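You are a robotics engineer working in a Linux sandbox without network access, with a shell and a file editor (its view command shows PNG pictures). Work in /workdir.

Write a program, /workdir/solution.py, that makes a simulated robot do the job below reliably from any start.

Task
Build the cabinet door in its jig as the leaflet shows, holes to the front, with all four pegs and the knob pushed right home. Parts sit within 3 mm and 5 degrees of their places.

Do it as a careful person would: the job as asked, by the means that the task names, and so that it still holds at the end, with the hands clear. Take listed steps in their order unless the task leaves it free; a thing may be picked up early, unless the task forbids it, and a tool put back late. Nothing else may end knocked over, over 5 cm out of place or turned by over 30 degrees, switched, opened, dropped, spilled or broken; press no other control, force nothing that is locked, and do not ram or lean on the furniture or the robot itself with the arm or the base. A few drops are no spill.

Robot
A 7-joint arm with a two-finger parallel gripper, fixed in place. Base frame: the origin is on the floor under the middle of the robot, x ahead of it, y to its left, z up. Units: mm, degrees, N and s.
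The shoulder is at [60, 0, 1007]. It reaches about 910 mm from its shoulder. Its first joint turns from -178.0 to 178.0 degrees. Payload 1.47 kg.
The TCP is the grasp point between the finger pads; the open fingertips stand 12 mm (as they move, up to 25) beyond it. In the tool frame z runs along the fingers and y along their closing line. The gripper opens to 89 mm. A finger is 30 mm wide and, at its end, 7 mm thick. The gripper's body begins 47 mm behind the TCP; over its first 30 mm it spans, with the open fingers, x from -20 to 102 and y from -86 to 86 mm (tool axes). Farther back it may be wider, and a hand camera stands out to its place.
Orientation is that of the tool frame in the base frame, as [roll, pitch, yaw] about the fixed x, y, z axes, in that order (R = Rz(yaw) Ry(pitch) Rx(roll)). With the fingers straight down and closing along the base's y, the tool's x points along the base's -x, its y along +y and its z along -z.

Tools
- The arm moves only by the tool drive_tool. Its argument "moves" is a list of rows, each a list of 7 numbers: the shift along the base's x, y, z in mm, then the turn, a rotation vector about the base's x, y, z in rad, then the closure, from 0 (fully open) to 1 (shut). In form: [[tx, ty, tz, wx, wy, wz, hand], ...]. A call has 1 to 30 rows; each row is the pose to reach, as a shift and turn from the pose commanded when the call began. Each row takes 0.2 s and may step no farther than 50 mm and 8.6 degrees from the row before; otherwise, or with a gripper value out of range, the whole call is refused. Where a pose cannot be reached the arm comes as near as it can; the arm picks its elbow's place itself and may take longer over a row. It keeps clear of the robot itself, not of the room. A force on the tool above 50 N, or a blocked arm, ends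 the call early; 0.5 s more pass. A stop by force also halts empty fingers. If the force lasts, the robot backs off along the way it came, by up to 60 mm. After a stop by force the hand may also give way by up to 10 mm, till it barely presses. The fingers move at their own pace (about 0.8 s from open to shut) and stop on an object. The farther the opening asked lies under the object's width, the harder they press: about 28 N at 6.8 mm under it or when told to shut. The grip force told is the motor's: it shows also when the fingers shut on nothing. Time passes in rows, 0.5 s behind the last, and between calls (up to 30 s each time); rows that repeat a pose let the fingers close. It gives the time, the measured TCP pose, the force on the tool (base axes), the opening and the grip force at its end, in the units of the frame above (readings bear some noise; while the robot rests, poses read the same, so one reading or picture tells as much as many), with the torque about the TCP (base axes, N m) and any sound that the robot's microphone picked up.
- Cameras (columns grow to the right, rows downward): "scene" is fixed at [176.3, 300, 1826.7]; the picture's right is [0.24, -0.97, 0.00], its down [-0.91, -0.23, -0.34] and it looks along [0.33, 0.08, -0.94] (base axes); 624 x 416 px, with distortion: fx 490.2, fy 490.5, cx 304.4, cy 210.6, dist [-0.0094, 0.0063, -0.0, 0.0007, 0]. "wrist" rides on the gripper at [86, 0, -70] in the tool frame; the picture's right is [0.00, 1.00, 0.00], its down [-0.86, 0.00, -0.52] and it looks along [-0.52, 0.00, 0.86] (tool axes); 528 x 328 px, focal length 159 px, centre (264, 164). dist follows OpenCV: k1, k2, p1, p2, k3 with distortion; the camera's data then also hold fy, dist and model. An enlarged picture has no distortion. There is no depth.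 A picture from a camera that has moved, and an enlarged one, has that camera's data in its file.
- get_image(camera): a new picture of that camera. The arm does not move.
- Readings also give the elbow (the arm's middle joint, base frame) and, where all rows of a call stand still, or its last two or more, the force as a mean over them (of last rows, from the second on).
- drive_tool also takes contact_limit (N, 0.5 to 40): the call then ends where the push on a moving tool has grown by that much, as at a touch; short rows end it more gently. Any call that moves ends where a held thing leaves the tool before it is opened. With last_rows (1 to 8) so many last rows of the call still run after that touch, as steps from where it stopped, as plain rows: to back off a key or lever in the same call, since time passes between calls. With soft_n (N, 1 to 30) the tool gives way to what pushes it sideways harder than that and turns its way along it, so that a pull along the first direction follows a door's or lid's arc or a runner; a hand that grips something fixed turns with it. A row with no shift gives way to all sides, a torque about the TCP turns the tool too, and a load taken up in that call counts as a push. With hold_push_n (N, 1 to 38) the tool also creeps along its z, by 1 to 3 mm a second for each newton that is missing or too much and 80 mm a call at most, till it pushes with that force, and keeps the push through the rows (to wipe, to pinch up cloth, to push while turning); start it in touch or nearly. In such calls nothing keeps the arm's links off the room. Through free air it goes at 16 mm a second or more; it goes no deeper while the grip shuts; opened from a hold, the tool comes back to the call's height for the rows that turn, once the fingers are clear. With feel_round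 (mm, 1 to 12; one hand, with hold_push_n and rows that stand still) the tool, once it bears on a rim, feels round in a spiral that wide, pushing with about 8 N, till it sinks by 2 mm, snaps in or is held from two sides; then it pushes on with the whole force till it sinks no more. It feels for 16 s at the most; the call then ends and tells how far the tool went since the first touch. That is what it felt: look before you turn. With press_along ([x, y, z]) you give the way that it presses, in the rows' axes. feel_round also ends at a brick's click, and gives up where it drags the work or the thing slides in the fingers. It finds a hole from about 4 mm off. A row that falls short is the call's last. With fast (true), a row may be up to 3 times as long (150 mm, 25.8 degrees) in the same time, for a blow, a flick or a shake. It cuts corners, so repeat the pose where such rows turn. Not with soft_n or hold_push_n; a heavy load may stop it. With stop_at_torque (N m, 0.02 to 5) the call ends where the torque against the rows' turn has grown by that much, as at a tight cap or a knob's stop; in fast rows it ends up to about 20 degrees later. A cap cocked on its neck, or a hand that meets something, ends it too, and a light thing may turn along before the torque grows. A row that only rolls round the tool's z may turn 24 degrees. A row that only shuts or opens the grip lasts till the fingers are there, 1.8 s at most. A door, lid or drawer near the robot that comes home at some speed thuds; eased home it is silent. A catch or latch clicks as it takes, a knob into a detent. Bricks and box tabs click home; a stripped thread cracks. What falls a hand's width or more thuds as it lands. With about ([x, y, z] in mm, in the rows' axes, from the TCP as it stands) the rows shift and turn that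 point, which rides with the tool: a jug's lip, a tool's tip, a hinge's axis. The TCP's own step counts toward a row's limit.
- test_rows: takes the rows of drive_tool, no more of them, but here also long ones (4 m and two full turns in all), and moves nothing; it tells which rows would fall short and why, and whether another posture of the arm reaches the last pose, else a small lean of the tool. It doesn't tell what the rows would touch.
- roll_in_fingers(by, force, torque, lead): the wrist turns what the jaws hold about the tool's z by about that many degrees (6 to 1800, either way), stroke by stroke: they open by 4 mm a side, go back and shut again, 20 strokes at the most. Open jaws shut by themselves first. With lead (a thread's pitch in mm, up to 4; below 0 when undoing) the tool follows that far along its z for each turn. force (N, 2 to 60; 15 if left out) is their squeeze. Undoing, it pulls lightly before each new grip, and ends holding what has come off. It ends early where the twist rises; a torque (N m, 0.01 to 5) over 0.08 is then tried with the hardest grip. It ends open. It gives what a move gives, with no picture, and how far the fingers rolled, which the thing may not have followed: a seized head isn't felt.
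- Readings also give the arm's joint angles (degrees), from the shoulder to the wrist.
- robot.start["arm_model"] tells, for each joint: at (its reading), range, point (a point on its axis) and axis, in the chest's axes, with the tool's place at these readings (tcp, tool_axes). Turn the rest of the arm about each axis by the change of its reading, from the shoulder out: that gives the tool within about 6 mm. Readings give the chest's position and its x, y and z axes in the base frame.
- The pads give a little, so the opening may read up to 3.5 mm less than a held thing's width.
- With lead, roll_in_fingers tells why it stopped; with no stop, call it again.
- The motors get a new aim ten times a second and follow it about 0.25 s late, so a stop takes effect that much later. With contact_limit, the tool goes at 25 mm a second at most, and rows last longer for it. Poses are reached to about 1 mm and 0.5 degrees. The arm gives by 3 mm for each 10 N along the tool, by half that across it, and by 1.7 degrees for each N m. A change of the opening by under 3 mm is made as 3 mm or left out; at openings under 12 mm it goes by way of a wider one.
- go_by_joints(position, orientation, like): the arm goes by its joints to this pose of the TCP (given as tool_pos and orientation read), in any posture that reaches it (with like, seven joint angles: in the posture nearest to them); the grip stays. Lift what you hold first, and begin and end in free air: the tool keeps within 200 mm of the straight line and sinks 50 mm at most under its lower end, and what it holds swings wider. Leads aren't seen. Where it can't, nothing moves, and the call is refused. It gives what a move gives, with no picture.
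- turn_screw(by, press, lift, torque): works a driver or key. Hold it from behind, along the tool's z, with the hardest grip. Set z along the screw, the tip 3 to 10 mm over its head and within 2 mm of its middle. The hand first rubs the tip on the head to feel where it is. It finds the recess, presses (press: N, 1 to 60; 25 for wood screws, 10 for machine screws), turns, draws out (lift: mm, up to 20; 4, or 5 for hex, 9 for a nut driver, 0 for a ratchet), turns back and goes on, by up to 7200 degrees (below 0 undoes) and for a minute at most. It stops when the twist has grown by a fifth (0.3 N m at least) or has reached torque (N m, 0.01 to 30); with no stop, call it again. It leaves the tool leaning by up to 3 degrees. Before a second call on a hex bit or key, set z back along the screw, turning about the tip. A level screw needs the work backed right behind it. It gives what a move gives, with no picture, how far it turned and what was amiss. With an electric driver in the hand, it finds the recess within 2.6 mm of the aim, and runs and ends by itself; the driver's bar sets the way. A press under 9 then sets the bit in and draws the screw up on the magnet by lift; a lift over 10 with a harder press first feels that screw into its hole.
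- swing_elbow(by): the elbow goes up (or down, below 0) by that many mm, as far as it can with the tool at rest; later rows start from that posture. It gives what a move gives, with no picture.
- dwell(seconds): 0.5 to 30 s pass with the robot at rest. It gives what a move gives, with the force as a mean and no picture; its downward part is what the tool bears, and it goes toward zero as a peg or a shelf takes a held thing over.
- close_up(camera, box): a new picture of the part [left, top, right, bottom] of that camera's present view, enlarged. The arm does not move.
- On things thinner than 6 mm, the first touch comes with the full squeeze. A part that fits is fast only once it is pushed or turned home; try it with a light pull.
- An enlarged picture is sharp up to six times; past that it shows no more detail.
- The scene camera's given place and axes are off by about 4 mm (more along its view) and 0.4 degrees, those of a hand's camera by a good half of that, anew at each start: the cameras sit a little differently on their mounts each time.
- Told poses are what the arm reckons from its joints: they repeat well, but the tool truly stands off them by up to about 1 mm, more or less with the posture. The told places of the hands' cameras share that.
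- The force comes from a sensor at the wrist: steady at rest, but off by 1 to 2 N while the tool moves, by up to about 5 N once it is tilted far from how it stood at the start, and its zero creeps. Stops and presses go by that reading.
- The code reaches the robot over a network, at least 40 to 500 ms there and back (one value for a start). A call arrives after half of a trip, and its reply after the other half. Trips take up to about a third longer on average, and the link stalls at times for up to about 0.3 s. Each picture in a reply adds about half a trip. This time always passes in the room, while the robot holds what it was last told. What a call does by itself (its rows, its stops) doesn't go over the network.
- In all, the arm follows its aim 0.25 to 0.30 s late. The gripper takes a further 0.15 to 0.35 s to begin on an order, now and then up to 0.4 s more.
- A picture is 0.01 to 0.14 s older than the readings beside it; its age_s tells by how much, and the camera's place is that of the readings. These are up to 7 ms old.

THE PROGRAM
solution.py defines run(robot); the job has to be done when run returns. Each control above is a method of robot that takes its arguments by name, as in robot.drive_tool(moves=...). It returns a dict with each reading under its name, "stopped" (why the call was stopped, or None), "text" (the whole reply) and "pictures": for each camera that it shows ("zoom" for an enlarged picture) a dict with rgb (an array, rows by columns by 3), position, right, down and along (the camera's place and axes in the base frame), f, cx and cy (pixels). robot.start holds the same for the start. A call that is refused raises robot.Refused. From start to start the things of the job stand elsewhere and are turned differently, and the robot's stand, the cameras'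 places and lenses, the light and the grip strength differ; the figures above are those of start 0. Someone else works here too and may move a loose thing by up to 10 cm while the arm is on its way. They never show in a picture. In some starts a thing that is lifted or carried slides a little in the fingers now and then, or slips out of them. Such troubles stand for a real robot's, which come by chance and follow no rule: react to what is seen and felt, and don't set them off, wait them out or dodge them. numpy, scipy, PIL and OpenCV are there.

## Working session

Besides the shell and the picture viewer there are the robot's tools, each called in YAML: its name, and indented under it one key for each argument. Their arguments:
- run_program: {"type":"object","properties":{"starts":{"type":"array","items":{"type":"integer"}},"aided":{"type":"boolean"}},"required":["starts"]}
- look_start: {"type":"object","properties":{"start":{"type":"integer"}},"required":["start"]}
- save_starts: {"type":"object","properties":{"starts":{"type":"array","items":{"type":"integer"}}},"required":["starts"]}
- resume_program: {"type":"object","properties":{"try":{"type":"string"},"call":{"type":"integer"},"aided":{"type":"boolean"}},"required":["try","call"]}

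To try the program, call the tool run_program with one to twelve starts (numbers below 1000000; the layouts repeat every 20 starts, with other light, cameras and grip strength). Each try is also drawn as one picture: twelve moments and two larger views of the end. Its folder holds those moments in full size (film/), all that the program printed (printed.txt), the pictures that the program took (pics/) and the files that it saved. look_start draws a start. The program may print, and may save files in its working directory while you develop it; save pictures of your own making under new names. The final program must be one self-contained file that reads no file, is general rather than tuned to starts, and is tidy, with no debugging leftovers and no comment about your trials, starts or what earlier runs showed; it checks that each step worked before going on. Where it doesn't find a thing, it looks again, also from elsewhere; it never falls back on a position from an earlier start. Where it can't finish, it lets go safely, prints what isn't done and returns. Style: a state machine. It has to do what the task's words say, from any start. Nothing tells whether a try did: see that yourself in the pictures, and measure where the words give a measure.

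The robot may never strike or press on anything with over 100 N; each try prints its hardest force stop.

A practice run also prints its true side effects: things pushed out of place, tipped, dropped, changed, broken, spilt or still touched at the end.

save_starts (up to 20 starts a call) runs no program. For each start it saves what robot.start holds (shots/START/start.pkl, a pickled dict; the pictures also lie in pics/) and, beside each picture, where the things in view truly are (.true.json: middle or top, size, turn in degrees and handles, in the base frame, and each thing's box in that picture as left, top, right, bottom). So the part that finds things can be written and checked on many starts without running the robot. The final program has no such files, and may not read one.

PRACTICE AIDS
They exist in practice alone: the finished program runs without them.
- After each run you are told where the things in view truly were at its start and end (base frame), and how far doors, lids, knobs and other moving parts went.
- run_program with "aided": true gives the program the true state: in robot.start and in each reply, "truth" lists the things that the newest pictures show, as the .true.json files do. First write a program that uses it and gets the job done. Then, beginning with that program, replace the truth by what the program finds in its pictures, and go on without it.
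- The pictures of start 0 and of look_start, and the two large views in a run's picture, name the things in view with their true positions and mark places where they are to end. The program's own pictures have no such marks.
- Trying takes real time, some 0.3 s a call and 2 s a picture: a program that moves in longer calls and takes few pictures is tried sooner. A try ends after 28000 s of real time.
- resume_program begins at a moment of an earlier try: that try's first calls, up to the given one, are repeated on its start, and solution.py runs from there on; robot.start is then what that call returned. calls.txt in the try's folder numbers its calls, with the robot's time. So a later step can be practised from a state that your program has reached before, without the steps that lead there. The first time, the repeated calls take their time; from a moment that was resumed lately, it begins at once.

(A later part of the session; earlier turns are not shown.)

```bash
cd /workdir && cat src/60_bench.py src/32_spot.py
```

```text
# ---------------------------------------------------------------------------
# What is known about the bench
# ---------------------------------------------------------------------------

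SEEN = 0.3      # the rating from which on a thing counts as seen


def first(entry):
    return entry[0]


def find_level(views, shape, area, things):
    """The fixture of a shape that stands on an area, or None."""
    swarm = Swarm(views, shape, [area, *things])
    poses = swarm.climb(swarm.scatter([UPRIGHT], area), free=False)
    rating, thing = max((swarm.examine(pose @ yaw, level=True) for pose in poses[:4] for yaw in turns(Z, 2)), key=first)
    return thing if rating > 0.8 * SEEN else None


def hollowness(views, thing, others):
    """Above zero if the views show dark where a thing should have holes and grooves; below if they don't."""
    total = 0.0
    for view, (middle, outward, across) in itertools.product(views, HOLLOWS[thing.shape]):
        points = apply(thing.pose, middle + np.outer([-6.8, 6.8, -1.5, 0, 1.5], across))
        pixels, depth = view.project(points)
        facing = unit(view.pose[:3, 3] - points[3]) @ thing.pose[:3, :3] @ outward
        if facing > max(0.2, 0.35 * depth[3] / view.focal[0]) and view.shows(points, others).all():
            light = view.read(view.image, pixels).mean(axis=1)
            total += np.clip((light[:2].min() - light[2:].min()) / 5 - 1, -1, 1)
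    return total


class Bench:
    def __init__(self, jig, steps):
        self.jig, self.steps = jig, steps
        self.kinds = {step.kind.shape: step.kind for step in steps}
        self.top = patch(jig.pose, [-480, 680], [-215, 165])
        self.bounds = Thing(Shape([box(span(3000), [-230, 900], [-300, 0]),
                                   box(span(3000), [165, 900], [0, 270])]), jig.pose)
        self.fixtures = {JIG: jig}
        self.loose = []
        self.phantoms = []      # parts that were not there at a closer look

    @property
    def door(self):
        return [step.part for step in self.steps if step.part]

    def things(self, but=None):
        return [thing for thing in [*self.fixtures.values(), *self.door, *self.loose] if thing is not but]

    def obstacles(self, but=None):
        return [self.bounds] + self.things(but)

    def stock(self, kind):
        return [part for part in self.loose if part.shape is kind.shape]

    def missing(self, kind):
        return sum(step.kind is kind and not step.part for step in self.steps) - len(self.stock(kind))

    def slots(self, shape):
        """The fixture that holds parts of a shape, and their seats on it."""
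        if shape in (END_RAIL, MIDDLE_RAIL):
            return self.fixtures[RAIL_RACK], [shift(0, y, 89) for y in ((-80, 80) if shape is END_RAIL else [0])]
        if shape is PANEL:
            return self.fixtures[PANEL_RACK], [shift(0, y, 68.5) for y in (-35, 35)]
        if shape is PEG:
            return self.fixtures[TRAY], [shift(x, 0, 26) for x in range(-95, 40, 10)]
        return self.fixtures[TRAY], [shift(82.5, 0, 32.5) @ turn(X, -90)] if shape is KNOB else []

    def settled(self, part):
        """The pose in which a part lies level on what is right under it, or None."""
        kind, attitude, others = self.kinds[part.shape], turned_like(part.pose), self.obstacles(but=part)
        ups = [(attitude @ symmetry @ inv(rest))[:3, 2] for rest in kind.rests for symmetry in kind.symmetries]
        up = max(ups, key=lambda up: up[2])
        lean = np.degrees(np.arccos(min(up[2], 1)))
        pose = shift(*part.place[:2]) @ resting(part.shape, turn(unit(np.cross(up, Z)), lean) @ attitude)
        levels = np.unique(np.round(4 * np.concatenate([fixture.corners[:, 2] for fixture in self.fixtures.values()])))
        under = np.abs(levels / 4 + pose[2, 3] - part.place[2]) < 6
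        for level in levels[under | (np.abs(levels / 4 - part.corners[:, 2].min()) < 1)] / 4:
            if lean < 35 and abs(Thing(part.shape, shift(z=level - 3) @ pose).clearance(others, 0) + 3) < 0.4:
                return shift(z=level) @ pose
        return None

    # -- Bringing it up to date --

    def let_settle(self, part):
        pose = self.settled(part)
        part.pose = part.pose if pose is None else pose

    def find_fixtures(self, views):
        """Find the racks and the tray, and bring the views in line with them; tell whether all are found."""
        new = [shape for shape in (RAIL_RACK, PANEL_RACK, TRAY) if shape not in self.fixtures]
        for shape in new:
            if fixture := find_level(views, shape, self.top, self.obstacles()):
                if shape is PANEL_RACK:     # it is square, and its slots run along the jig
                    fixture.pose = min((fixture.pose @ yaw for yaw in turns(Z, 4)),
                                       key=lambda pose: apart(pose, self.jig.pose)[1])
                self.fixtures[shape] = fixture
        doubts = {view.mount: doubt(0.7, 0.2) for view in views}
        doubts.update({self.fixtures[shape]: doubt([2, 2, 0.3], [0, 0, 1]) for shape in new if shape in self.fixtures})
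        measure(views, list(self.fixtures.values()), self.things(), doubts, 3)
        return len(self.fixtures) == 4

    def sightings(self, swarm, poses):
        """(rating, part) for what the views show near these poses: lying anyhow, standing in a slot, or level."""
        rack, seats = self.slots(swarm.shape)
        slots, found = [rack.pose @ seat @ flip for seat in seats for flip in HALF_TURNS], []
        for pose in poses:
            rating, part = swarm.examine(pose, level=False)
            found.append((0.85 * rating, part))
            near = [slot for slot in slots for guess in (pose, part.pose) if np.less(apart(slot, guess), [5, 3]).all()]
            if near and swarm.shape is not PEG:
                found.append(swarm.examine(near[0], level=True, play=0.6))
            elif (level := self.settled(part)) is not None:
                found.append(swarm.examine(level, level=True))
        return found

    def add(self, swarm, poses, least):
        """Add the missing parts that the views show near these poses."""
        found = []
        for rating, part in self.sightings(swarm, poses):
            disproved = sum(phantom.shape is part.shape and apart(phantom.pose, part.pose)[0] < 8
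                            for phantom in self.phantoms)
            found.append((rating * 0.8 ** disproved, part))
        for rating, part in sorted(found, key=first, reverse=True):
            counted = any(other.shape.distance(apply(inv(other.pose), [part.place]), 1) < 1 for other in self.loose)
            apart_enough = not counted and part.clearance(self.loose, 0) > -3
            if rating > least and self.missing(self.kinds[part.shape]) and apart_enough:
                self.loose.append(part)

    def right_way(self, views, part, shape, known):
        """(score, pose) for the half turn in which a shape's holes and grooves best suit the views of a part."""
        poses = [part.pose @ flip for flip in HALF_TURNS]
        scores = [hollowness(views, Thing(shape, pose), self.things(but=part))
                  + 0.2 * np.diag(inv(self.jig.pose) @ pose)[1:3].sum() for pose in poses]
        scores[0] += part in known and shape is part.shape
        return max(zip(scores, poses), key=first)

    def take_stock(self, views, doubted):
        """Find all loose parts anew: where they were (but a doubted one), in their slots, or anywhere on the bench."""
        for part in self.loose[:]:
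            rating, seen = Swarm(views, part.shape, self.obstacles(but=part)).examine(part.pose, level=True)
            if rating < 1.3 * SEEN or np.abs(seen.corners - part.corners).max() > 3 or part is doubted:
                self.loose.remove(part)
        known, kinds = self.loose[:], sorted(self.kinds.values(), key=lambda kind: -kind.shape.radius)
        for anywhere, least in ((False, 0.8 * SEEN), (True, 1.4 * SEEN), (True, SEEN)):
            for kind in kinds:
                rack, seats = self.slots(kind.shape)
                if self.missing(kind) and (anywhere or seats and kind.shape is not PEG):
                    swarm = Swarm(views, kind.shape, self.obstacles())
                    poses = [rack.pose @ shift(y=-lean) @ seat @ turn(X, lean) for seat in seats for lean in (0, -4, 4)]
                    if anywhere:
                        poses = swarm.climb(swarm.scatter(kind.rests, self.top, 40), free=True)
                    self.add(swarm, poses, least)
        pair = [part for part in self.loose if part.shape in STILES]
        shapes = max(itertools.permutations([part.shape for part in pair]), key=lambda shapes: sum(
            self.right_way(views, part, shape, known)[0] for part, shape in zip(pair, shapes)))
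        for part, shape in zip(pair, shapes):
            part.shape = shape
        for part in self.loose:
            if part.shape in HOLLOWS:
                part.pose = self.right_way(views, part, part.shape, known)[1]

    def confirm(self, views, part):
        """Measure a loose part anew; tell whether it is there."""
        swarm = Swarm(views, part.shape, self.obstacles(but=part))
        self.loose.remove(part)
        found = self.sightings(swarm, [part.pose])
        if max(found, key=first)[0] < 0.55:
            strays = CHANCE.normal(size=(2, 3000, 3)) * CHANCE.random((3000, 1))
            guesses = part.pose @ nudges(12 * strays[0], 12 * strays[1] / part.shape.levers)
            found += [(0.9 * rating, seen) for rating, seen in self.sightings(swarm, swarm.climb(guesses, True)[:4])]
        self.loose.insert(0, part)
        rating, seen = max(found, key=first)
        if rating > 0.8 * SEEN:
            part.pose = seen.pose
        else:
            self.phantoms.append(part)
        return part not in self.phantoms


# ---------------------------------------------------------------------------
# Searching: where a shape lies, by a swarm of guesses that climb to what the views show
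# ---------------------------------------------------------------------------

BEARINGS = 12
LEEWAYS = (4, 2, 1)     # pixels by which an edge may be missed, from the first guesses to the last
CHANCE = np.random.default_rng(0)


def patch(pose, x, y):
    """A level area on which things may lie."""
    return Thing(Shape([box(x, y, [-300, 0])]), pose)


def resting(shape, pose):
    """The pose raised or lowered till the shape lies on the plane z = 0."""
    return shift(z=-apply(pose, shape.corners)[:, 2].min()) @ pose


def nudges(shifts, turns):
    poses = np.tile(np.eye(4), (len(turns), 1, 1))
    poses[:, :3, 3], poses[:, :3, :3] = shifts, Rotation.from_rotvec(turns, degrees=True).as_matrix()
    return poses


@functools.lru_cache(maxsize=36)
def edge_maps(view, leeway):
    """For each of some bearings: how clear, in percent, an edge of that bearing runs within `leeway` pixels."""
    slopes = np.stack(np.gradient(view.image, axis=(1, 0)), axis=-1)
    xx, xy, yy = (cv2.GaussianBlur(np.sum(slopes[..., a] * slopes[..., b], axis=2), (0, 0), 0.8)
                  for a, b in ((0, 0), (0, 1), (1, 1)))
    contrast = np.sqrt(np.hypot(xx - yy, 2 * xy)) / view.grain
    clear = np.clip(np.log(contrast / 2.5 + 1e-6) / 1.5, 0, 1) * (contrast >= 1.1 * cv2.blur(contrast, (5, 5)))
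    twice = np.arctan2(-2 * xy, yy - xx)
    disc = cv2.getStructuringElement(cv2.MORPH_ELLIPSE, (2 * leeway + 1,) * 2)
    maps = [clear * np.cos(twice - 2 * np.pi * k / BEARINGS).clip(0) ** 4 for k in range(BEARINGS)]
    return np.uint8([100 * cv2.GaussianBlur(cv2.dilate(one, disc), (0, 0), 0.9 * leeway) + 0.5 for one in maps])


class Evidence:
    """A view, made ready to be asked about many points at once."""

    def __init__(self, view, wood, things):
        self.view, self.likeness = view, view.likeness(wood)
        cells = np.stack(np.meshgrid(*(np.arange(1.5, size + 2, 3) for size in view.size)), axis=-1)
        rays = np.dstack([(cells - view.centre) / view.focal, np.ones(cells.shape[:2])]).reshape(-1, 3)
        ends = apply(view.pose, 2000 * rays)
        depths = 2000 * np.min([thing.entry(view.pose[:3, 3], ends) for thing in [*things, view.hand]], axis=0)
        depths = np.kron(depths.reshape(cells.shape[:2]), np.ones((3, 3)))
        self.depths = np.pad(depths[3:view.size[1] - 3, 3:view.size[0] - 3], 3) * (1 - view.veil)

    def locate(self, points):
        """The cells of points (x, y, z first, in the camera's axes), and whether no known thing hides them."""
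        depths = np.maximum(points[2], 1)
        cells = tuple((points[k] / depths * self.view.focal[k] + self.view.centre[k])
                      .clip(0, self.view.size[k] - 1).astype(int) for k in (1, 0))
        return cells, depths < self.depths[cells]


class Swarm:
    """Looks for a shape in some views, among known things."""

    def __init__(self, views, shape, things):
        self.views, self.shape, self.things = views, shape, things
        self.evidence = [Evidence(view, shape.wood, things) for view in views]
        odds = np.cumsum(shape.lengths ** 0.6 * np.minimum(1, 8 * shape.lengths / shape.radius) * shape.crease)
        edge = np.searchsorted(odds, np.linspace(0.005, 0.995, 80) * odds[-1])
        self.marks, self.ways = spread_along(shape.edges, np.bincount(edge, minlength=len(odds)))
        self.sides = shape.sides[edge]
        inner = (self.marks - 2.5 * unit(self.sides.sum(axis=1)))[self.sides.any(axis=(1, 2))]
        self.inner = np.vstack([inner[::2], inner[1::6] / 2])

    def colour(self, poses, points):
        """For each pose: how well the points suit the wood, and the share of them that is in sight."""
        like = seen = 0
        for evidence in self.evidence:
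            cells, shown = evidence.locate(self._local(evidence, poses, points, 1))
            like, seen = like + evidence.likeness[cells] * shown, seen + shown
        unseen = 0.02 * len(points) * (len(self.views) - 0.9)
        return np.array([(like.sum(axis=1) / (seen.sum(axis=1) + unseen)) ** 2, np.mean(seen > 0, axis=1)])

    def outline(self, poses, leeway):
        """For each pose: the share of the shape's edges that are found."""
        found = seen = 0
        for evidence in self.evidence:
            eyes = np.einsum('nij,ni->nj', poses[:, :3, :3], evidence.view.pose[:3, 3] - poses[:, :3, 3])
            facing = [eyes @ side.T >= np.sum(side * self.marks, axis=1) for side in self.sides.transpose(1, 0, 2)]
            points, ways = (self._local(evidence, poses, *some) for some in ((self.marks, 1), (self.ways, 0)))
            cells, shown = evidence.locate(points * (1 - 3 / np.maximum(points[2], 5)))
            shown &= facing[0] | facing[1]
            runs = ways[:2] * points[2] - points[:2] * ways[2]
            bearings = np.round(np.arctan2(runs[1], runs[0]) * BEARINGS / np.pi).astype(int) % BEARINGS
            found += np.sum(edge_maps(evidence.view, leeway)[(bearings, *cells)] * shown, axis=1, dtype=float)
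            seen += shown.sum(axis=1)
        return found / 100 / (seen + 3 * len(self.evidence))

    @staticmethod
    def _local(evidence, poses, points, weight):
        relative = np.float32(inv(evidence.view.pose) @ poses)[:, :3].transpose(1, 0, 2)
        return relative @ np.float32(np.column_stack([points, np.full(len(points), weight)]).T)

    def rate(self, poses, leeway):
        return self.colour(poses, self.inner).prod(axis=0) * (0.05 * leeway + self.outline(poses, leeway))

    def scatter(self, rests, area, height=0.0):
        """Guesses on an area in these rests; with a height, also guesses above it and in any attitude."""
        count = 30000
        rests = np.array([resting(self.shape, rest) for rest in rests])
        which = CHANCE.integers(len(rests), size=10 * count)
        places = CHANCE.uniform(area.shape.low, area.shape.high, (len(which), 3))
        places[:, 2] = rests[which, 2, 3] + CHANCE.exponential(height, len(which)) * (CHANCE.random(len(which)) < 0.7)
        places = apply(area.pose, places)
        odds = np.concatenate([self.colour(nudges(some, 0 * some), np.zeros((1, 3)))[0] ** 3 + 1e-9
                               for some in np.array_split(places, 10)])
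        chosen = CHANCE.choice(len(places), count, p=odds / odds.sum())
        tumbles = CHANCE.normal(size=(count, 3)) * CHANCE.choice([0, 20, 90], (count, 1)) * bool(height)
        yaws = nudges(-rests[which[chosen], :3, 3], np.outer(CHANCE.uniform(0, 360, count), Z))
        return nudges(places[chosen], tumbles) @ yaws @ rests[which[chosen]]

    def _distinct(self, poses, scores, count, distance):
        """The best poses that put the shape's corners so far apart."""
        moments = np.einsum('nij,j,nkj->nik', poses[:, :3, :3], self.shape.high - self.shape.low, poses[:, :3, :3])
        middle = (self.shape.corners.mean(axis=0) + self.inner.mean(axis=0)) / 2
        traits = np.hstack([poses[:, :3, 3] + poses[:, :3, :3] @ middle, moments.reshape(-1, 9) / 3])
        kept, order = [], np.argsort(-scores)
        while len(order) and len(kept) < count:
            kept.append(order[0])
            order = order[np.linalg.norm(traits[order] - traits[order[0]], axis=1) > distance]
        return poses[kept]

    def climb(self, poses, free, normal=Z):
        """The best poses near these guesses, the best first; unless `free`, they move only in a plane."""
        odds = np.concatenate([self.colour(some, self.inner).prod(axis=0) for some in np.array_split(poses, 10)])
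        poses = poses[np.argsort(-odds)[:3000]]
        scores = self.rate(poses, LEEWAYS[0])
        for leeway, count in zip(LEEWAYS, (80, 36, 16)):
            stride = leeway * np.sqrt(self.shape.radius) / 7
            poses = self._distinct(poses, scores, count, 3 + 1.5 * stride)
            for _ in range(14):
                steps = stride * CHANCE.normal(size=(len(poses), 12, 6)) * CHANCE.random((len(poses), 12, 6)) ** 2
                steps[:, 0] = 0
                steps[..., 3:] /= self.shape.levers
                steps = np.einsum('nij,nksj->nksi', poses[:, :3, :3], steps.reshape(len(poses), 12, 2, 3))
                bound = steps[:, 8 * free:]
                bound[:] = bound * [[1], [0]] - bound @ np.outer(normal, normal)
                brood = np.repeat(poses, 12, axis=0)
                moves = nudges(*steps.reshape(-1, 2, 3).transpose(1, 0, 2))
                brood[:, :3, :3], brood[:, :3, 3] = moves[:, :3, :3] @ brood[:, :3, :3], (brood + moves)[:, :3, 3]
                scores = self.rate(brood, leeway).reshape(-1, 12)
                poses, scores = brood[12 * np.arange(len(poses)) + scores.argmax(axis=1)], scores.max(axis=1)
        return list(self._distinct(poses, scores, 10, 5))

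    def examine(self, pose, level, play=2.5):
        """Measure the shape near a pose, at which it may be known to lie level; return (rating, thing)."""
        thing = Thing(self.shape, pose)
        unsure = doubt(2, 2 / self.shape.levers)
        if level:
            unsure = doubt([play, play, 0.7], np.array([50, 50, 200]) / self.shape.radius, inv(turned_like(pose)))
        support = measure(self.views, [thing], self.things, {thing: unsure}, 5).support
        overlap = thing.clearance(self.things, 0)
        sunk = min(Thing(self.shape, shift(z=-drop) @ thing.pose).clearance(self.things, 0) for drop in (6, 12))
        borne = overlap > -3 and sunk < overlap - 0.5
        return borne * support * self.colour(thing.pose[None], self.inner)[0, 0], thing
```

View /workdir/runs/039_start316/m016.jpg

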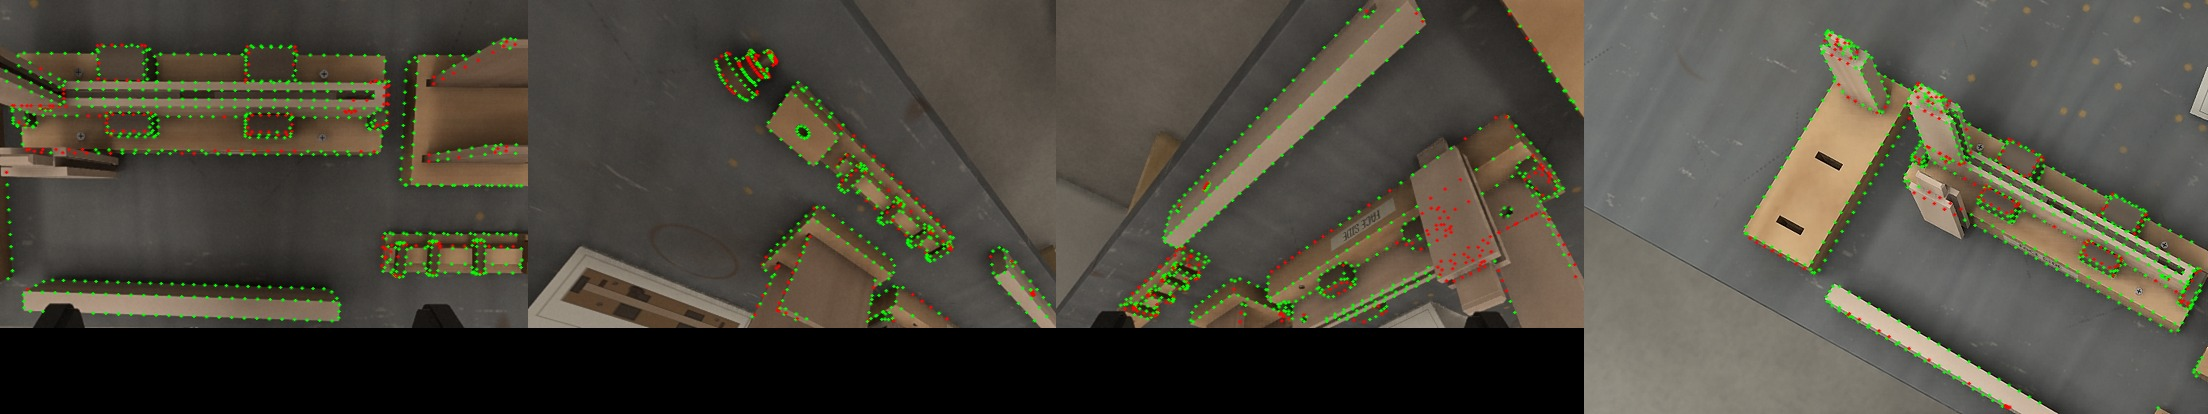

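```bash
cd /workdir && grep -n -A25 "own release of hinge" runs/039_start321/log.txt | cut -c1-170 | head -10; grep -n "== recover" -B14 -A10 runs/039_start321/log.txt | cut -c1-200 | head -50; grep -n "middle rail" runs/039_start316/log.txt | cut -c1-160 | tail -8; cat tools/stock.py
```

```text
76:** own release of hinge stile at [ -0. -49. 110.] 4 5
77-   #36 t88 drive n1 [0. 0. 0.] r0  -> [ -0.3 -49.5 119.1] F [0 0 0] gap 26.5 heard: thud 
78-      TRUE hinge stile [  0.1 -90.2   9. ] y-2 t180
79-   #37 t89 drive n1 [0. 0. 0.] r0  -> [ -0.4 -49.6 118.9] F [0 0 0] gap 0.0  
80-== trace_slip hinge stile cpu 35 
81-   #38 t91 drive n1 [0. 0. 0.] r0  -> [ -0.4 -49.6 118.9] F [0 0 0] gap 12.9  
82-   #39 t93 drive n3 [ 0.  0. 50.] r0 {'contact_limit': 25.0} -> [ -0.2 -49.5 169. ] F [0 0 0] gap 12.9  
83-== look_around hinge stile cpu 35 
84-   #40 t95 drive n2 [ 0.  0. 25.] r0  -> [ -0.  -49.4 194.2] F [0 0 0] gap 12.9  
85-   #41 t97 drive n9 [-330.   -10.1   86. ] r0  -> [-329.2  -59.7  279.3] F [0 0 0] gap 12.9  
199-== check left rail cpu 74 
200-  M014 sight 0.66 END_RAIL at [-127.1    0.1  140.7] d [0.  0.1 0.6] [-0.2  0.1 -0.2] err [-0.6  0.5  0.7] host [-0.1  0.4 -0.1  0.1  0.  -0.1] proud 0.8
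201-== approach middle rail cpu 75 
202-   #129 t268 drive n3 [ -1.2 -30.   50. ] r0  -> [-127.9  -30.1  298.4] F [-1 -1 -1] gap 35.1  
203-   #130 t269 drive n4 [-118.   -29.7 -101.1] r1  -> [-245.3  -59.3  197.2] F [0 0 0] gap 35.1  
204-  M015 confirm True 63/ 63 MIDDLE_RAIL at [-245.3  -60.4   89.4] d [ 0.3 -0.2  0.1] [-0.   0.1 -0.2] err [-0.7  0.1  0.4]
205-== grasp middle rail cpu 75 grip w19 c0 gap 35 [-0. -0. -1.] HOME
206-   #132 t271 drive n1 [0. 0. 0.] r0  -> [-245.8  -59.6  197.2] F [ 0 -1  0] gap 35.1  
207-   #133 t272 drive n1 [ 0.3 -0.6  0.1] r0  -> [-245.4  -60.5  196.8] F [-1  0  0] gap 35.1  
208-   #134 t275 drive n3 [ -0.1  -0.  -60. ] r0 {'contact_limit': 8.0} -> [-245.4  -60.1  136.7] F [-1 -1  0] gap 35.1  
209-   #135 t276 drive n1 [0. 0. 0.] r0  -> [-245.4  -60.   136.9] F [-1 -1  0] gap 19.1  
210-      TRUE middle rail [-245.3  -59.8   89. ] y-0 t90
211-   #136 t279 drive n2 [-0. -0. 35.] r0 {'contact_limit': 38.0} -> [-245.2  -60.3  171.8] F [-1 -1 -1] gap 19.1  
212-      TRUE middle rail [-244.6  -60.5  124. ] y-0 t90
213:== recover middle rail cpu 75 
214-   #138 t282 drive n3 [ 0.  0. 50.] r0 {'contact_limit': 25.0} -> [-245.7  -60.   222.2] F [-1  0 -1] gap 19.1  
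215-      TRUE middle rail [-244.6  -60.5  174. ] y-0 t90
216-== carry middle rail cpu 75 
217-   #139 t283 drive n1 [  0.6   0.4 -30.3] r0  -> [-245.7  -59.3  192.2] F [0 0 0] gap 18.7  
218-      TRUE middle rail [-245.3  -59.8  144. ] y-0 t90
219-  M016 sight 0.69 MIDDLE_RAIL at [-245.7  -59.6  144.2] d [ 0.1 -0.3 -0.1] [ 0.  -0.2  0. ] err [-0.4  0.1  0.2] host [ 0.1  0.1  0.2  0.  -0.   0. ] proud 54.9
220-== fit middle rail cpu 76 
221-   #143 t286 drive n1 [  0.3   0.2 -19.7] r0 {'contact_limit': 6.0} -> [-245.1  -59.7  171.7] F [ 0  0 -1] gap 18.7  
222-      TRUE middle rail [-245.3  -59.8  124. ] y-0 t90
223-      TRUE middle rail [-244.6  -59.1  124. ] y-0 t90
217:      TRUE middle rail [-103.  -57.   83.] y1 t90
219:== look_around middle rail cpu 66 
230:== look_around middle rail cpu 92 
238:== look_around middle rail cpu 111 
247:== look_around middle rail cpu 138 
255:== look_around middle rail cpu 159 
264:== give_up middle rail cpu 184 
265:== let_go middle rail cpu 184 
# stock.py grab RUN... : save the first tours after troubles;  stock.py FILE... : find the parts in them, against the truth
import sys,re,os
exec(open('/workdir/tools/data.py').read())
TN={'hinge stile':HINGE_STILE,'knob stile':KNOB_STILE,'end rail':END_RAIL,'middle rail':MIDDLE_RAIL,'door panel':PANEL,'square peg':PEG,'wooden knob':KNOB}
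def grab(run):
    L=open(f'/workdir/runs/{run}/log.txt').read().splitlines(); tours=[]; n=0; want=0
    for l in L:
        if m:=re.match(r'   #(\d+)',l): n=int(m[1])
        if l.startswith('== grasp'): want=1
        if l.startswith('== look_around'): a=n; name=l[15:].split(' cpu')[0]
        if ' stock ' in l and want:
            want=0; tours.append((a,n+4,name,[np.array(eval(x)) for x in re.findall(r'array\((\[.*?\])\)',l)]))
    if not tours: return
    R=record(run); m=[t for c in R[1:30] for t in c[2].get('truth') or [] if t['name']=='middle rail'][0]; Y_=turn(Z,round(m['yaw']/45)*45)
    J=shift(*(np.array(m['centre'])-apply(Y_,[-245,-60,89])))@Y_
    grey=[c[2]['pictures']['zoom'] for c in R[1:40] if c[0]=='close_up'][7]
    for a,b,name,mounts in tours:
        last=None; pics=[]; truth={}
        for k,(c,args,r) in enumerate(R[1:b+1]):
            if c!='close_up': last=r
            elif k>=a:
                pics.append((args['camera'],r['pictures']['zoom'],last['tool_pos'],last['orientation'],last['finger_gap']))
                for t in r.get('truth') or []:
                    if t['name'] in TN: truth[(t['name'],*np.round(np.array(t['centre'])/4))]=t
        pickle.dump(dict(J=J,grey=grey,pics=pics,step=name,mounts=mounts,truth=list(truth.values())),open(f'/workdir/data/stock_{run}_{a}.pkl','wb'))
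def scene(f):
    d=pickle.load(open(f,'rb')); J=d['J']; steps=leaflet(); b=Bench(Thing(JIG,J),steps)
    b.fixtures.update({RAIL_RACK:Thing(RAIL_RACK,J@shift(-245,-60)),PANEL_RACK:Thing(PANEL_RACK,J@shift(260,-10)),TRAY:Thing(TRAY,J@shift(290,-140))})
    for st in steps:
        if st.name==d['step']: break
        st.part=Thing(st.kind.shape,J@st.seat)
    M={'wrist':Mount(False),'scene':Mount(True)}
    for m,six in zip(M.values(),d['mounts']): m.pose=nudge(six)
    View(d['grey'],M['wrist']).learn_grey(); views=[]; own={}
    for cam,p,pos,ori,gap in d['pics']:
        T=shift(*pos); T[:3,:3]=Rotation.from_euler('xyz',ori,degrees=True).as_matrix()
        views.append(View(p,own.setdefault(tuple(pos),copy.copy(M[cam])) if cam=='wrist' else M[cam],hand_at(T,gap)))
    W=[v for v in views if not v.mount.sees_arm]; A=[v for v in views if v.mount.sees_arm]
    b.find_fixtures(W); A[0].learn_grey(); measure(A,b.things(),b.things(),{A[0].mount:doubt([3,3,6],.35)},22)
    loose=[t for t in d['truth'] if not any(p.shape is TN[t['name']] and np.linalg.norm(p.place-t['centre'])<9 for p in b.door)]
    return b,views,loose,st
def test(f):
    b,views,loose,st=scene(f); t0=time.time(); b.take_stock(views,None); J=b.jig.pose; out=[]
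    near=lambda p,t:p.shape is TN[t['name']] and np.linalg.norm(p.place-t['centre'])<5
    out+=['MISSED %s %s t%d'%(t['name'],apply(inv(J),t['centre']).round(),t['tilt']) for t in loose if not any(near(p,t) for p in b.loose) and (TN[t['name']] is st.kind.shape or TN[t['name']] not in (PEG,KNOB))]
    out+=['FALSE %s %s'%([k for k in TN if TN[k] is p.shape][0],six_of(inv(J)@p.pose).round()) for p in b.loose if not any(near(p,t) for t in loose)]
    print(os.path.basename(f)[6:-4],st.name,'%.0fs'%(time.time()-t0),re.sub(' +',' ','; '.join(out)) or 'ok',flush=True)
if __name__=='__main__':
    if sys.argv[1]=='grab':
        for r in sys.argv[2:]: grab(r)
    else:
        for f in sys.argv[1:]: test(f)
```

```bash
cd /workdir && cat src/37_leaflet.py src/40_kin.py
```

```text
# ---------------------------------------------------------------------------
# The parts' kinds, and the leaflet's steps
# ---------------------------------------------------------------------------

@dataclass(eq=False)
class Grip:
    pose: np.ndarray        # the tool's pose on the part
    width: float
    cost: float = 0.0
    depth: float = 0.0      # how far the part reaches in between the fingers
    skew: float = 0.0       # how far it lies askew in them while they are open

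    def tip(self):
        """How the part tips in the shut fingers as it is lifted."""
        pivot = self.pose @ shift(z=fingertip(self.width) - self.depth / 2)
        return pivot @ turn(X, self.skew) @ inv(pivot)


@dataclass(eq=False)
class Kind:
    shape: Shape
    symmetries: list        # turns that leave it as it is
    rests: list             # turns in which it lies still
    grips: list             # grips in which it can be fitted
    handles: list           # grips in which it can only be moved
    perches: list           # groups of turns in which to set it down for a new grip, the best first
    head: Grip              # where the shut fingers press it home
    mouth: float            # how far from its seat it has to enter an opening
    plug: bool = False      # it is a tight fit and goes in from the front, not from above


@dataclass(eq=False)
class Step:
    name: str
    kind: Kind
    seat: np.ndarray        # the part's pose on the jig
    part: Thing = None      # the part that sits there
    done: bool = False      # it was seen to be right home


def grip_at(point, attitude, width, depth, aside=0.0, cost=0.0):
    """The grip that has a point `depth` behind the fingertips and `aside` from their middle."""
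    return Grip(shift(*point) @ attitude @ shift(-aside, 0, depth - fingertip(width)), width, cost, depth)


def fan(axes, width, points, tilts=range(0, 360, 18), cost=0.0):
    """Grips that close along the x of `axes`, from several directions, with more or less of the pads."""
    pads = [(12, 0), (7, 0), (2.5, 0)] + [(depth, aside * side) for side in SIDES for depth, aside in
                                         ((1.5, 3), (7, 7), (4, 7), (7, 12), (3, 12), (1.5, 14))]
    attitudes = [axes @ downward(yaw, tilt) for yaw in (0, 180) for tilt in tilts]
    return [grip_at(point, attitude, width, depth, aside, cost + 10 * rank + 60 / min(depth, 16 - abs(aside)))
            for rank, point in enumerate(points) for attitude in attitudes for depth, aside in pads]


def turns(axis, count):
    return [turn(axis, 360 * k / count) for k in range(count)]


def yawed(attitudes, count=2):
    return [yaw @ attitude for attitude in attitudes for yaw in turns(Z, count)]


UPRIGHT = np.eye(4)
HALF_TURNS = [UPRIGHT, turn(Z, 180), turn(X, 180), turn(Y, 180)]
ALONG_X, ALONG_Y, ALONG_Z = UPRIGHT, turn(Z, 90), turn(Y, 90)
SLANTS = np.array([18, 36, 54])     # tilts that lower the camera
KNOB_LEAN = 17.6        # how far the stem of a lying knob points down


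def top_grips(top, places, depths):
    return [grip_at([x, 0, top], downward(yaw), 19, depth, cost=abs(x) / 3 + 200 / depth - 200 / depths[0])
            for depth in depths for yaw in (-90, 90) for x in places]


def stiles(shape, mouth):
    along = [[x, 0, 0] for x in (0, 35, -35, 65, -65)]
    wide = fan(ALONG_Z, 45, along, cost=20)
    handles = fan(ALONG_Y, 19, along) + fan(ALONG_Y, 19, [[0, 0, z] for z in (12, -12, 20.5, -20.5)]) + wide
    perches = [yawed([UPRIGHT]), yawed([turn(X, 90), turn(X, -90)])]
    return Kind(shape, [UPRIGHT], turns(X, 4), top_grips(22.5, (0, 18, -18), (38, 22, 11)) + wide, handles, perches,
                grip_at([0, 0, 22.5], downward(), 0, 0), mouth)


def rails(shape, symmetries):
    grips = top_grips(55, [0], (32, 22, 11))
    for tilts, cost in ((SLANTS, 10), (-SLANTS, 22)):
        grips += fan(ALONG_Y, 19, [[0, 0, 40]], tilts, cost) + fan(ALONG_X, 45, [[0, 0, 35], [0, 0, 10]], tilts, cost)
    points = [[0, 0, 0], [0, 0, 35]]
    rests = [turn(X, 90), turn(Y, 90), turn(Y, -90)]
    perches = [yawed([turn(Z, 90) @ rests[0], *rests[1:]])]
    return Kind(shape, symmetries, rests, grips, fan(ALONG_X, 45, points) + fan(ALONG_Y, 19, points), perches,
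                grip_at([0, 0, 83], downward(), 0, 0), 28)


def panels():
    grips = [grip_at([x, 0, z], downward(yaw, tilt), 6, 12, cost=(x ** 2 + (z - 28) ** 2) / 40 + abs(tilt) / 5)
             for x in (0, 11, -11, 28, -28) for z in (18, 28, 38, 50)
             for tilt in range(-40, 41, 8) for yaw in (-90, 90)]
    for grip in grips:      # the camera should see one of the panel's side edges
        grip.cost += np.clip(68 - abs(apply(grip.pose, LENS)[0]), 0, 15)
    rims = [(x, 62.5, tilt) for x in (0, 32) for tilt in (-25, 0, 25)]
    rims += [(45, 59, tilt) for tilt in (25, 45, 65)] + [(48, z, tilt) for z in (45, 30, 10) for tilt in (60, 90, 120)]
    handles = grips + [replace(grip_at([x, 0, z], downward(90 * side, tilt * side), 6, depth),
                               cost=400 / depth + skew ** 2 / 40, skew=skew)
                       for x, z, tilt in rims for side in SIDES for depth in (24, 15, 10)
                       for skew in (0, 20, -20, 35, -35, 48, -48)]
    return Kind(PANEL, HALF_TURNS, [turn(X, 90), turn(Y, 90), UPRIGHT], grips, handles, [],
                grip_at([0, 0, 62.5], downward(), 0, 0), 146)


def pegs():
    symmetries = [end @ roll for end in turns(Z, 2) for roll in turns(Y, 4)]
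    grips = [grip_at([0, -1, z], downward(0, 25), 8, 0, -15, 3 * (z + 2)) for z in np.arange(-2, 3.6, 0.5)]
    handles = fan(ALONG_X, 8, [[0, 0, 0], [0, 9, 0]]) + fan(ALONG_Y, 34, [[0, 0, 0]], (-18, 0, 18), 30)
    return Kind(PEG, symmetries, [UPRIGHT], grips, handles, [],
                grip_at([0, -17, -1], downward(0, 30), 0, 0, -15), 15, plug=True)


def knobs():
    grips = [grip_at([0, -12, 0], downward(0, tilt), 28, depth, aside, abs(tilt - 15) / 3 + 2 * (12 - depth - aside))
             for depth in (12.5, 10, 7.5) for aside in (-2, -9, -12) for tilt in (0, 9, KNOB_LEAN, 30, 45)]
    return Kind(KNOB, turns(Y, 24), [turn(X, -KNOB_LEAN), turn(X, 90)], grips, fan(ALONG_X, 28, [[0, -12, 0]]),
                [yawed([turn(X, -KNOB_LEAN), turn(X, 9)], 4)], grip_at([0, -20.5, 0], downward(0, 30), 0, 0, -15),
                12, plug=True)


def leaflet():
    """The steps, in their order."""
    end_rail, panel, peg = rails(END_RAIL, turns(X, 2)), panels(), pegs()
    return [Step('hinge stile', stiles(HINGE_STILE, 40), shift(0, 0, 62.5)),
            Step('left rail', end_rail, shift(-RAIL_X, 0, 140)),
            Step('middle rail', rails(MIDDLE_RAIL, HALF_TURNS), shift(0, 0, 140)),
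            Step('right rail', end_rail, shift(RAIL_X, 0, 140) @ turn(Z, 180)),
            Step('left panel', panel, shift(-PANEL_X, 0, 139.5)),
            Step('right panel', panel, shift(PANEL_X, 0, 139.5)),
            Step('knob stile', stiles(KNOB_STILE, 28), shift(0, 0, 217.5)),
            Step('lower left peg', peg, shift(-RAIL_X, -11.5, 70)),
            Step('lower right peg', peg, shift(RAIL_X, -11.5, 70)),
            Step('upper left peg', peg, shift(-RAIL_X, -11.5, 210)),
            Step('upper right peg', peg, shift(RAIL_X, -11.5, 210)),
            Step('knob', knobs(), shift(70, -18, 222))]


# ---------------------------------------------------------------------------
# The arm's kinematics
# ---------------------------------------------------------------------------

class Kinematics:
    EASE = np.array([0.1, 0.1, 0.4, 0.1, 0.45, 0.1, 0.05])    # dislike of each joint's departure
    EASY = np.array([0.0, 20.0, 0.0, 100.0, 0.0, 50.0, 0.0])
    MARGINS = np.array([22, 22, 22, 12, 22, 22, 9])           # how far each joint should stay from its ends
    AMENDS = np.array([1, 1, 0, 1, 0, 0.7, 0])                # how readily each joint departs from an even turn
    # The middle joints' readings from which postures are sought; the last two turn the wrist over, for a level hand.
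    SEEDS = [(20, 0, 100, 0, 50), (0, 0, 140, 130, 55), (0, 0, 140, -130, 55)]
    MAST = np.array([-90.0, 165.0])                           # the pole on the robot's stand
    STRAIGHT = 33.0                                           # the elbow's reading near full stretch
    NEAREST = 120.0                                           # how near the wrist may come to the first axis

    def __init__(self, start):
        model = start['arm_model']
        chest = frame(*start['chest axes'], start['chest position'])
        self.at = np.array(model['at'])
        self.low, self.high = np.array(model['range']).T
        self.low[3] = self.STRAIGHT
        self.points = apply(chest, model['point'])
        self.axes = unit(np.array(model['axis'])) @ chest[:3, :3].T
        self.tool = chest @ frame(*model['tool_axes'], model['tcp'])
        self.wrist = apply(inv(self.tool), self.points[4])
        self.stretch = np.linalg.norm(self.forward(self.low)[1][4] - self.points[1])

    def forward(self, joints):
        """The tool's pose, and a point and the axis of each joint."""
        pose, points, axes = np.eye(4), [], []
        for point, axis, angle in zip(self.points, self.axes, joints - self.at):
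            points.append(apply(pose, point))
            axes.append(pose[:3, :3] @ axis)
            step = turn(axis, angle)
            step[:3, 3] = point - step[:3, :3] @ point
            pose = pose @ step
        return pose @ self.tool, np.array(points), np.array(axes)

    def strain(self, joints, relax=True):
        """Residuals that grow in awkward postures and near the joints' ends, and their slopes."""
        margins = self.MARGINS if relax else 5
        over = joints - np.clip(joints, self.low + margins, self.high - margins)
        residuals = np.r_[relax * self.EASE * (joints - self.EASY), 3 * over]
        return residuals, np.vstack([np.diag(relax * self.EASE), np.diag(3.0 * (over != 0))])

    def solve(self, goal, joints, relax=True):
        """A posture for a pose: the easiest found from these joints, or else the nearest; or None."""
        joints = np.array(joints, float)
        for _ in range(40):
            pose, points, axes = self.forward(joints)
            miss = np.r_[goal[:3, 3] - pose[:3, 3], 5 * six_of(goal @ inv(pose))[3:]]
            slopes = np.vstack([np.radians(np.cross(axes, pose[:3, 3] - points)).T, 5 * axes.T])
            residuals, eases = self.strain(joints, relax)
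            normal = 30 * slopes.T @ slopes + eases.T @ eases + 0.5 * np.eye(7)
            step = np.linalg.solve(normal, 30 * slopes.T @ miss - eases.T @ residuals)
            size = np.abs(step).max()
            joints += step * min(1.0, 25 / max(size, 1e-9))
            if size < 0.2:
                break
        by_mast = relax and np.linalg.norm(points[3, :2] - self.MAST) < 135
        return joints if np.linalg.norm(miss) < 3 and self.allows(joints, points, relax) and not by_mast else None

    def allows(self, joints, points, with_ease=True):
        room = np.minimum(joints - self.low, self.high - joints).min()
        return room > 3 and np.linalg.norm((points[4] - points[0])[:2]) > self.NEAREST + 50 * with_ease

    def way(self, first, last, count, straight):
        """The postures from one to another by even turns; if `straight`, amended to keep the TCP on its line."""
        line = np.linspace(*(self.forward(joints)[0][:3, 3] for joints in (first, last)), count)
        for joints, place in zip(np.linspace(first, last, count), line):
            for _ in range(4 * straight):
                pose, points, axes = self.forward(joints)
                slopes = np.radians(np.cross(axes, pose[:3, 3] - points)).T * self.AMENDS
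                pull = np.linalg.solve(slopes @ slopes.T + 12 * np.eye(3), place - pose[:3, 3])
                joints = joints + self.AMENDS * (pull @ slopes)
            yield joints

    def slack(self, goal):
        """How much farther than a pose the arm would reach at full stretch."""
        x, y, z = apply(inv(goal), self.points[1])
        return self.stretch - np.hypot(np.hypot(x, y) - np.hypot(*self.wrist[:2]), z - self.wrist[2])

    def postures(self, goal):
        """(cost, joints) of the postures that reach a pose, the easiest first."""
        if self.slack(goal) < 0:
            return []
        bearing = heading(apply(goal, [0, 0, -200]) - self.points[0])
        found, level = [], goal[2, 2] > -0.4
        for seed, roll in itertools.product(self.SEEDS if level else self.SEEDS[:1], (-120, 120)):
            joints = self.solve(goal, [bearing, *seed, roll])
            if joints is None or max(abs(joints[2]), abs(joints[0] - bearing)) > (55 if level else 85):
                continue
            if all(np.abs(joints - other).max() > 10 for _, other in found):
                found.append((np.linalg.norm(self.strain(joints)[0]), joints))
        return sorted(found, key=lambda entry: entry[0])
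```

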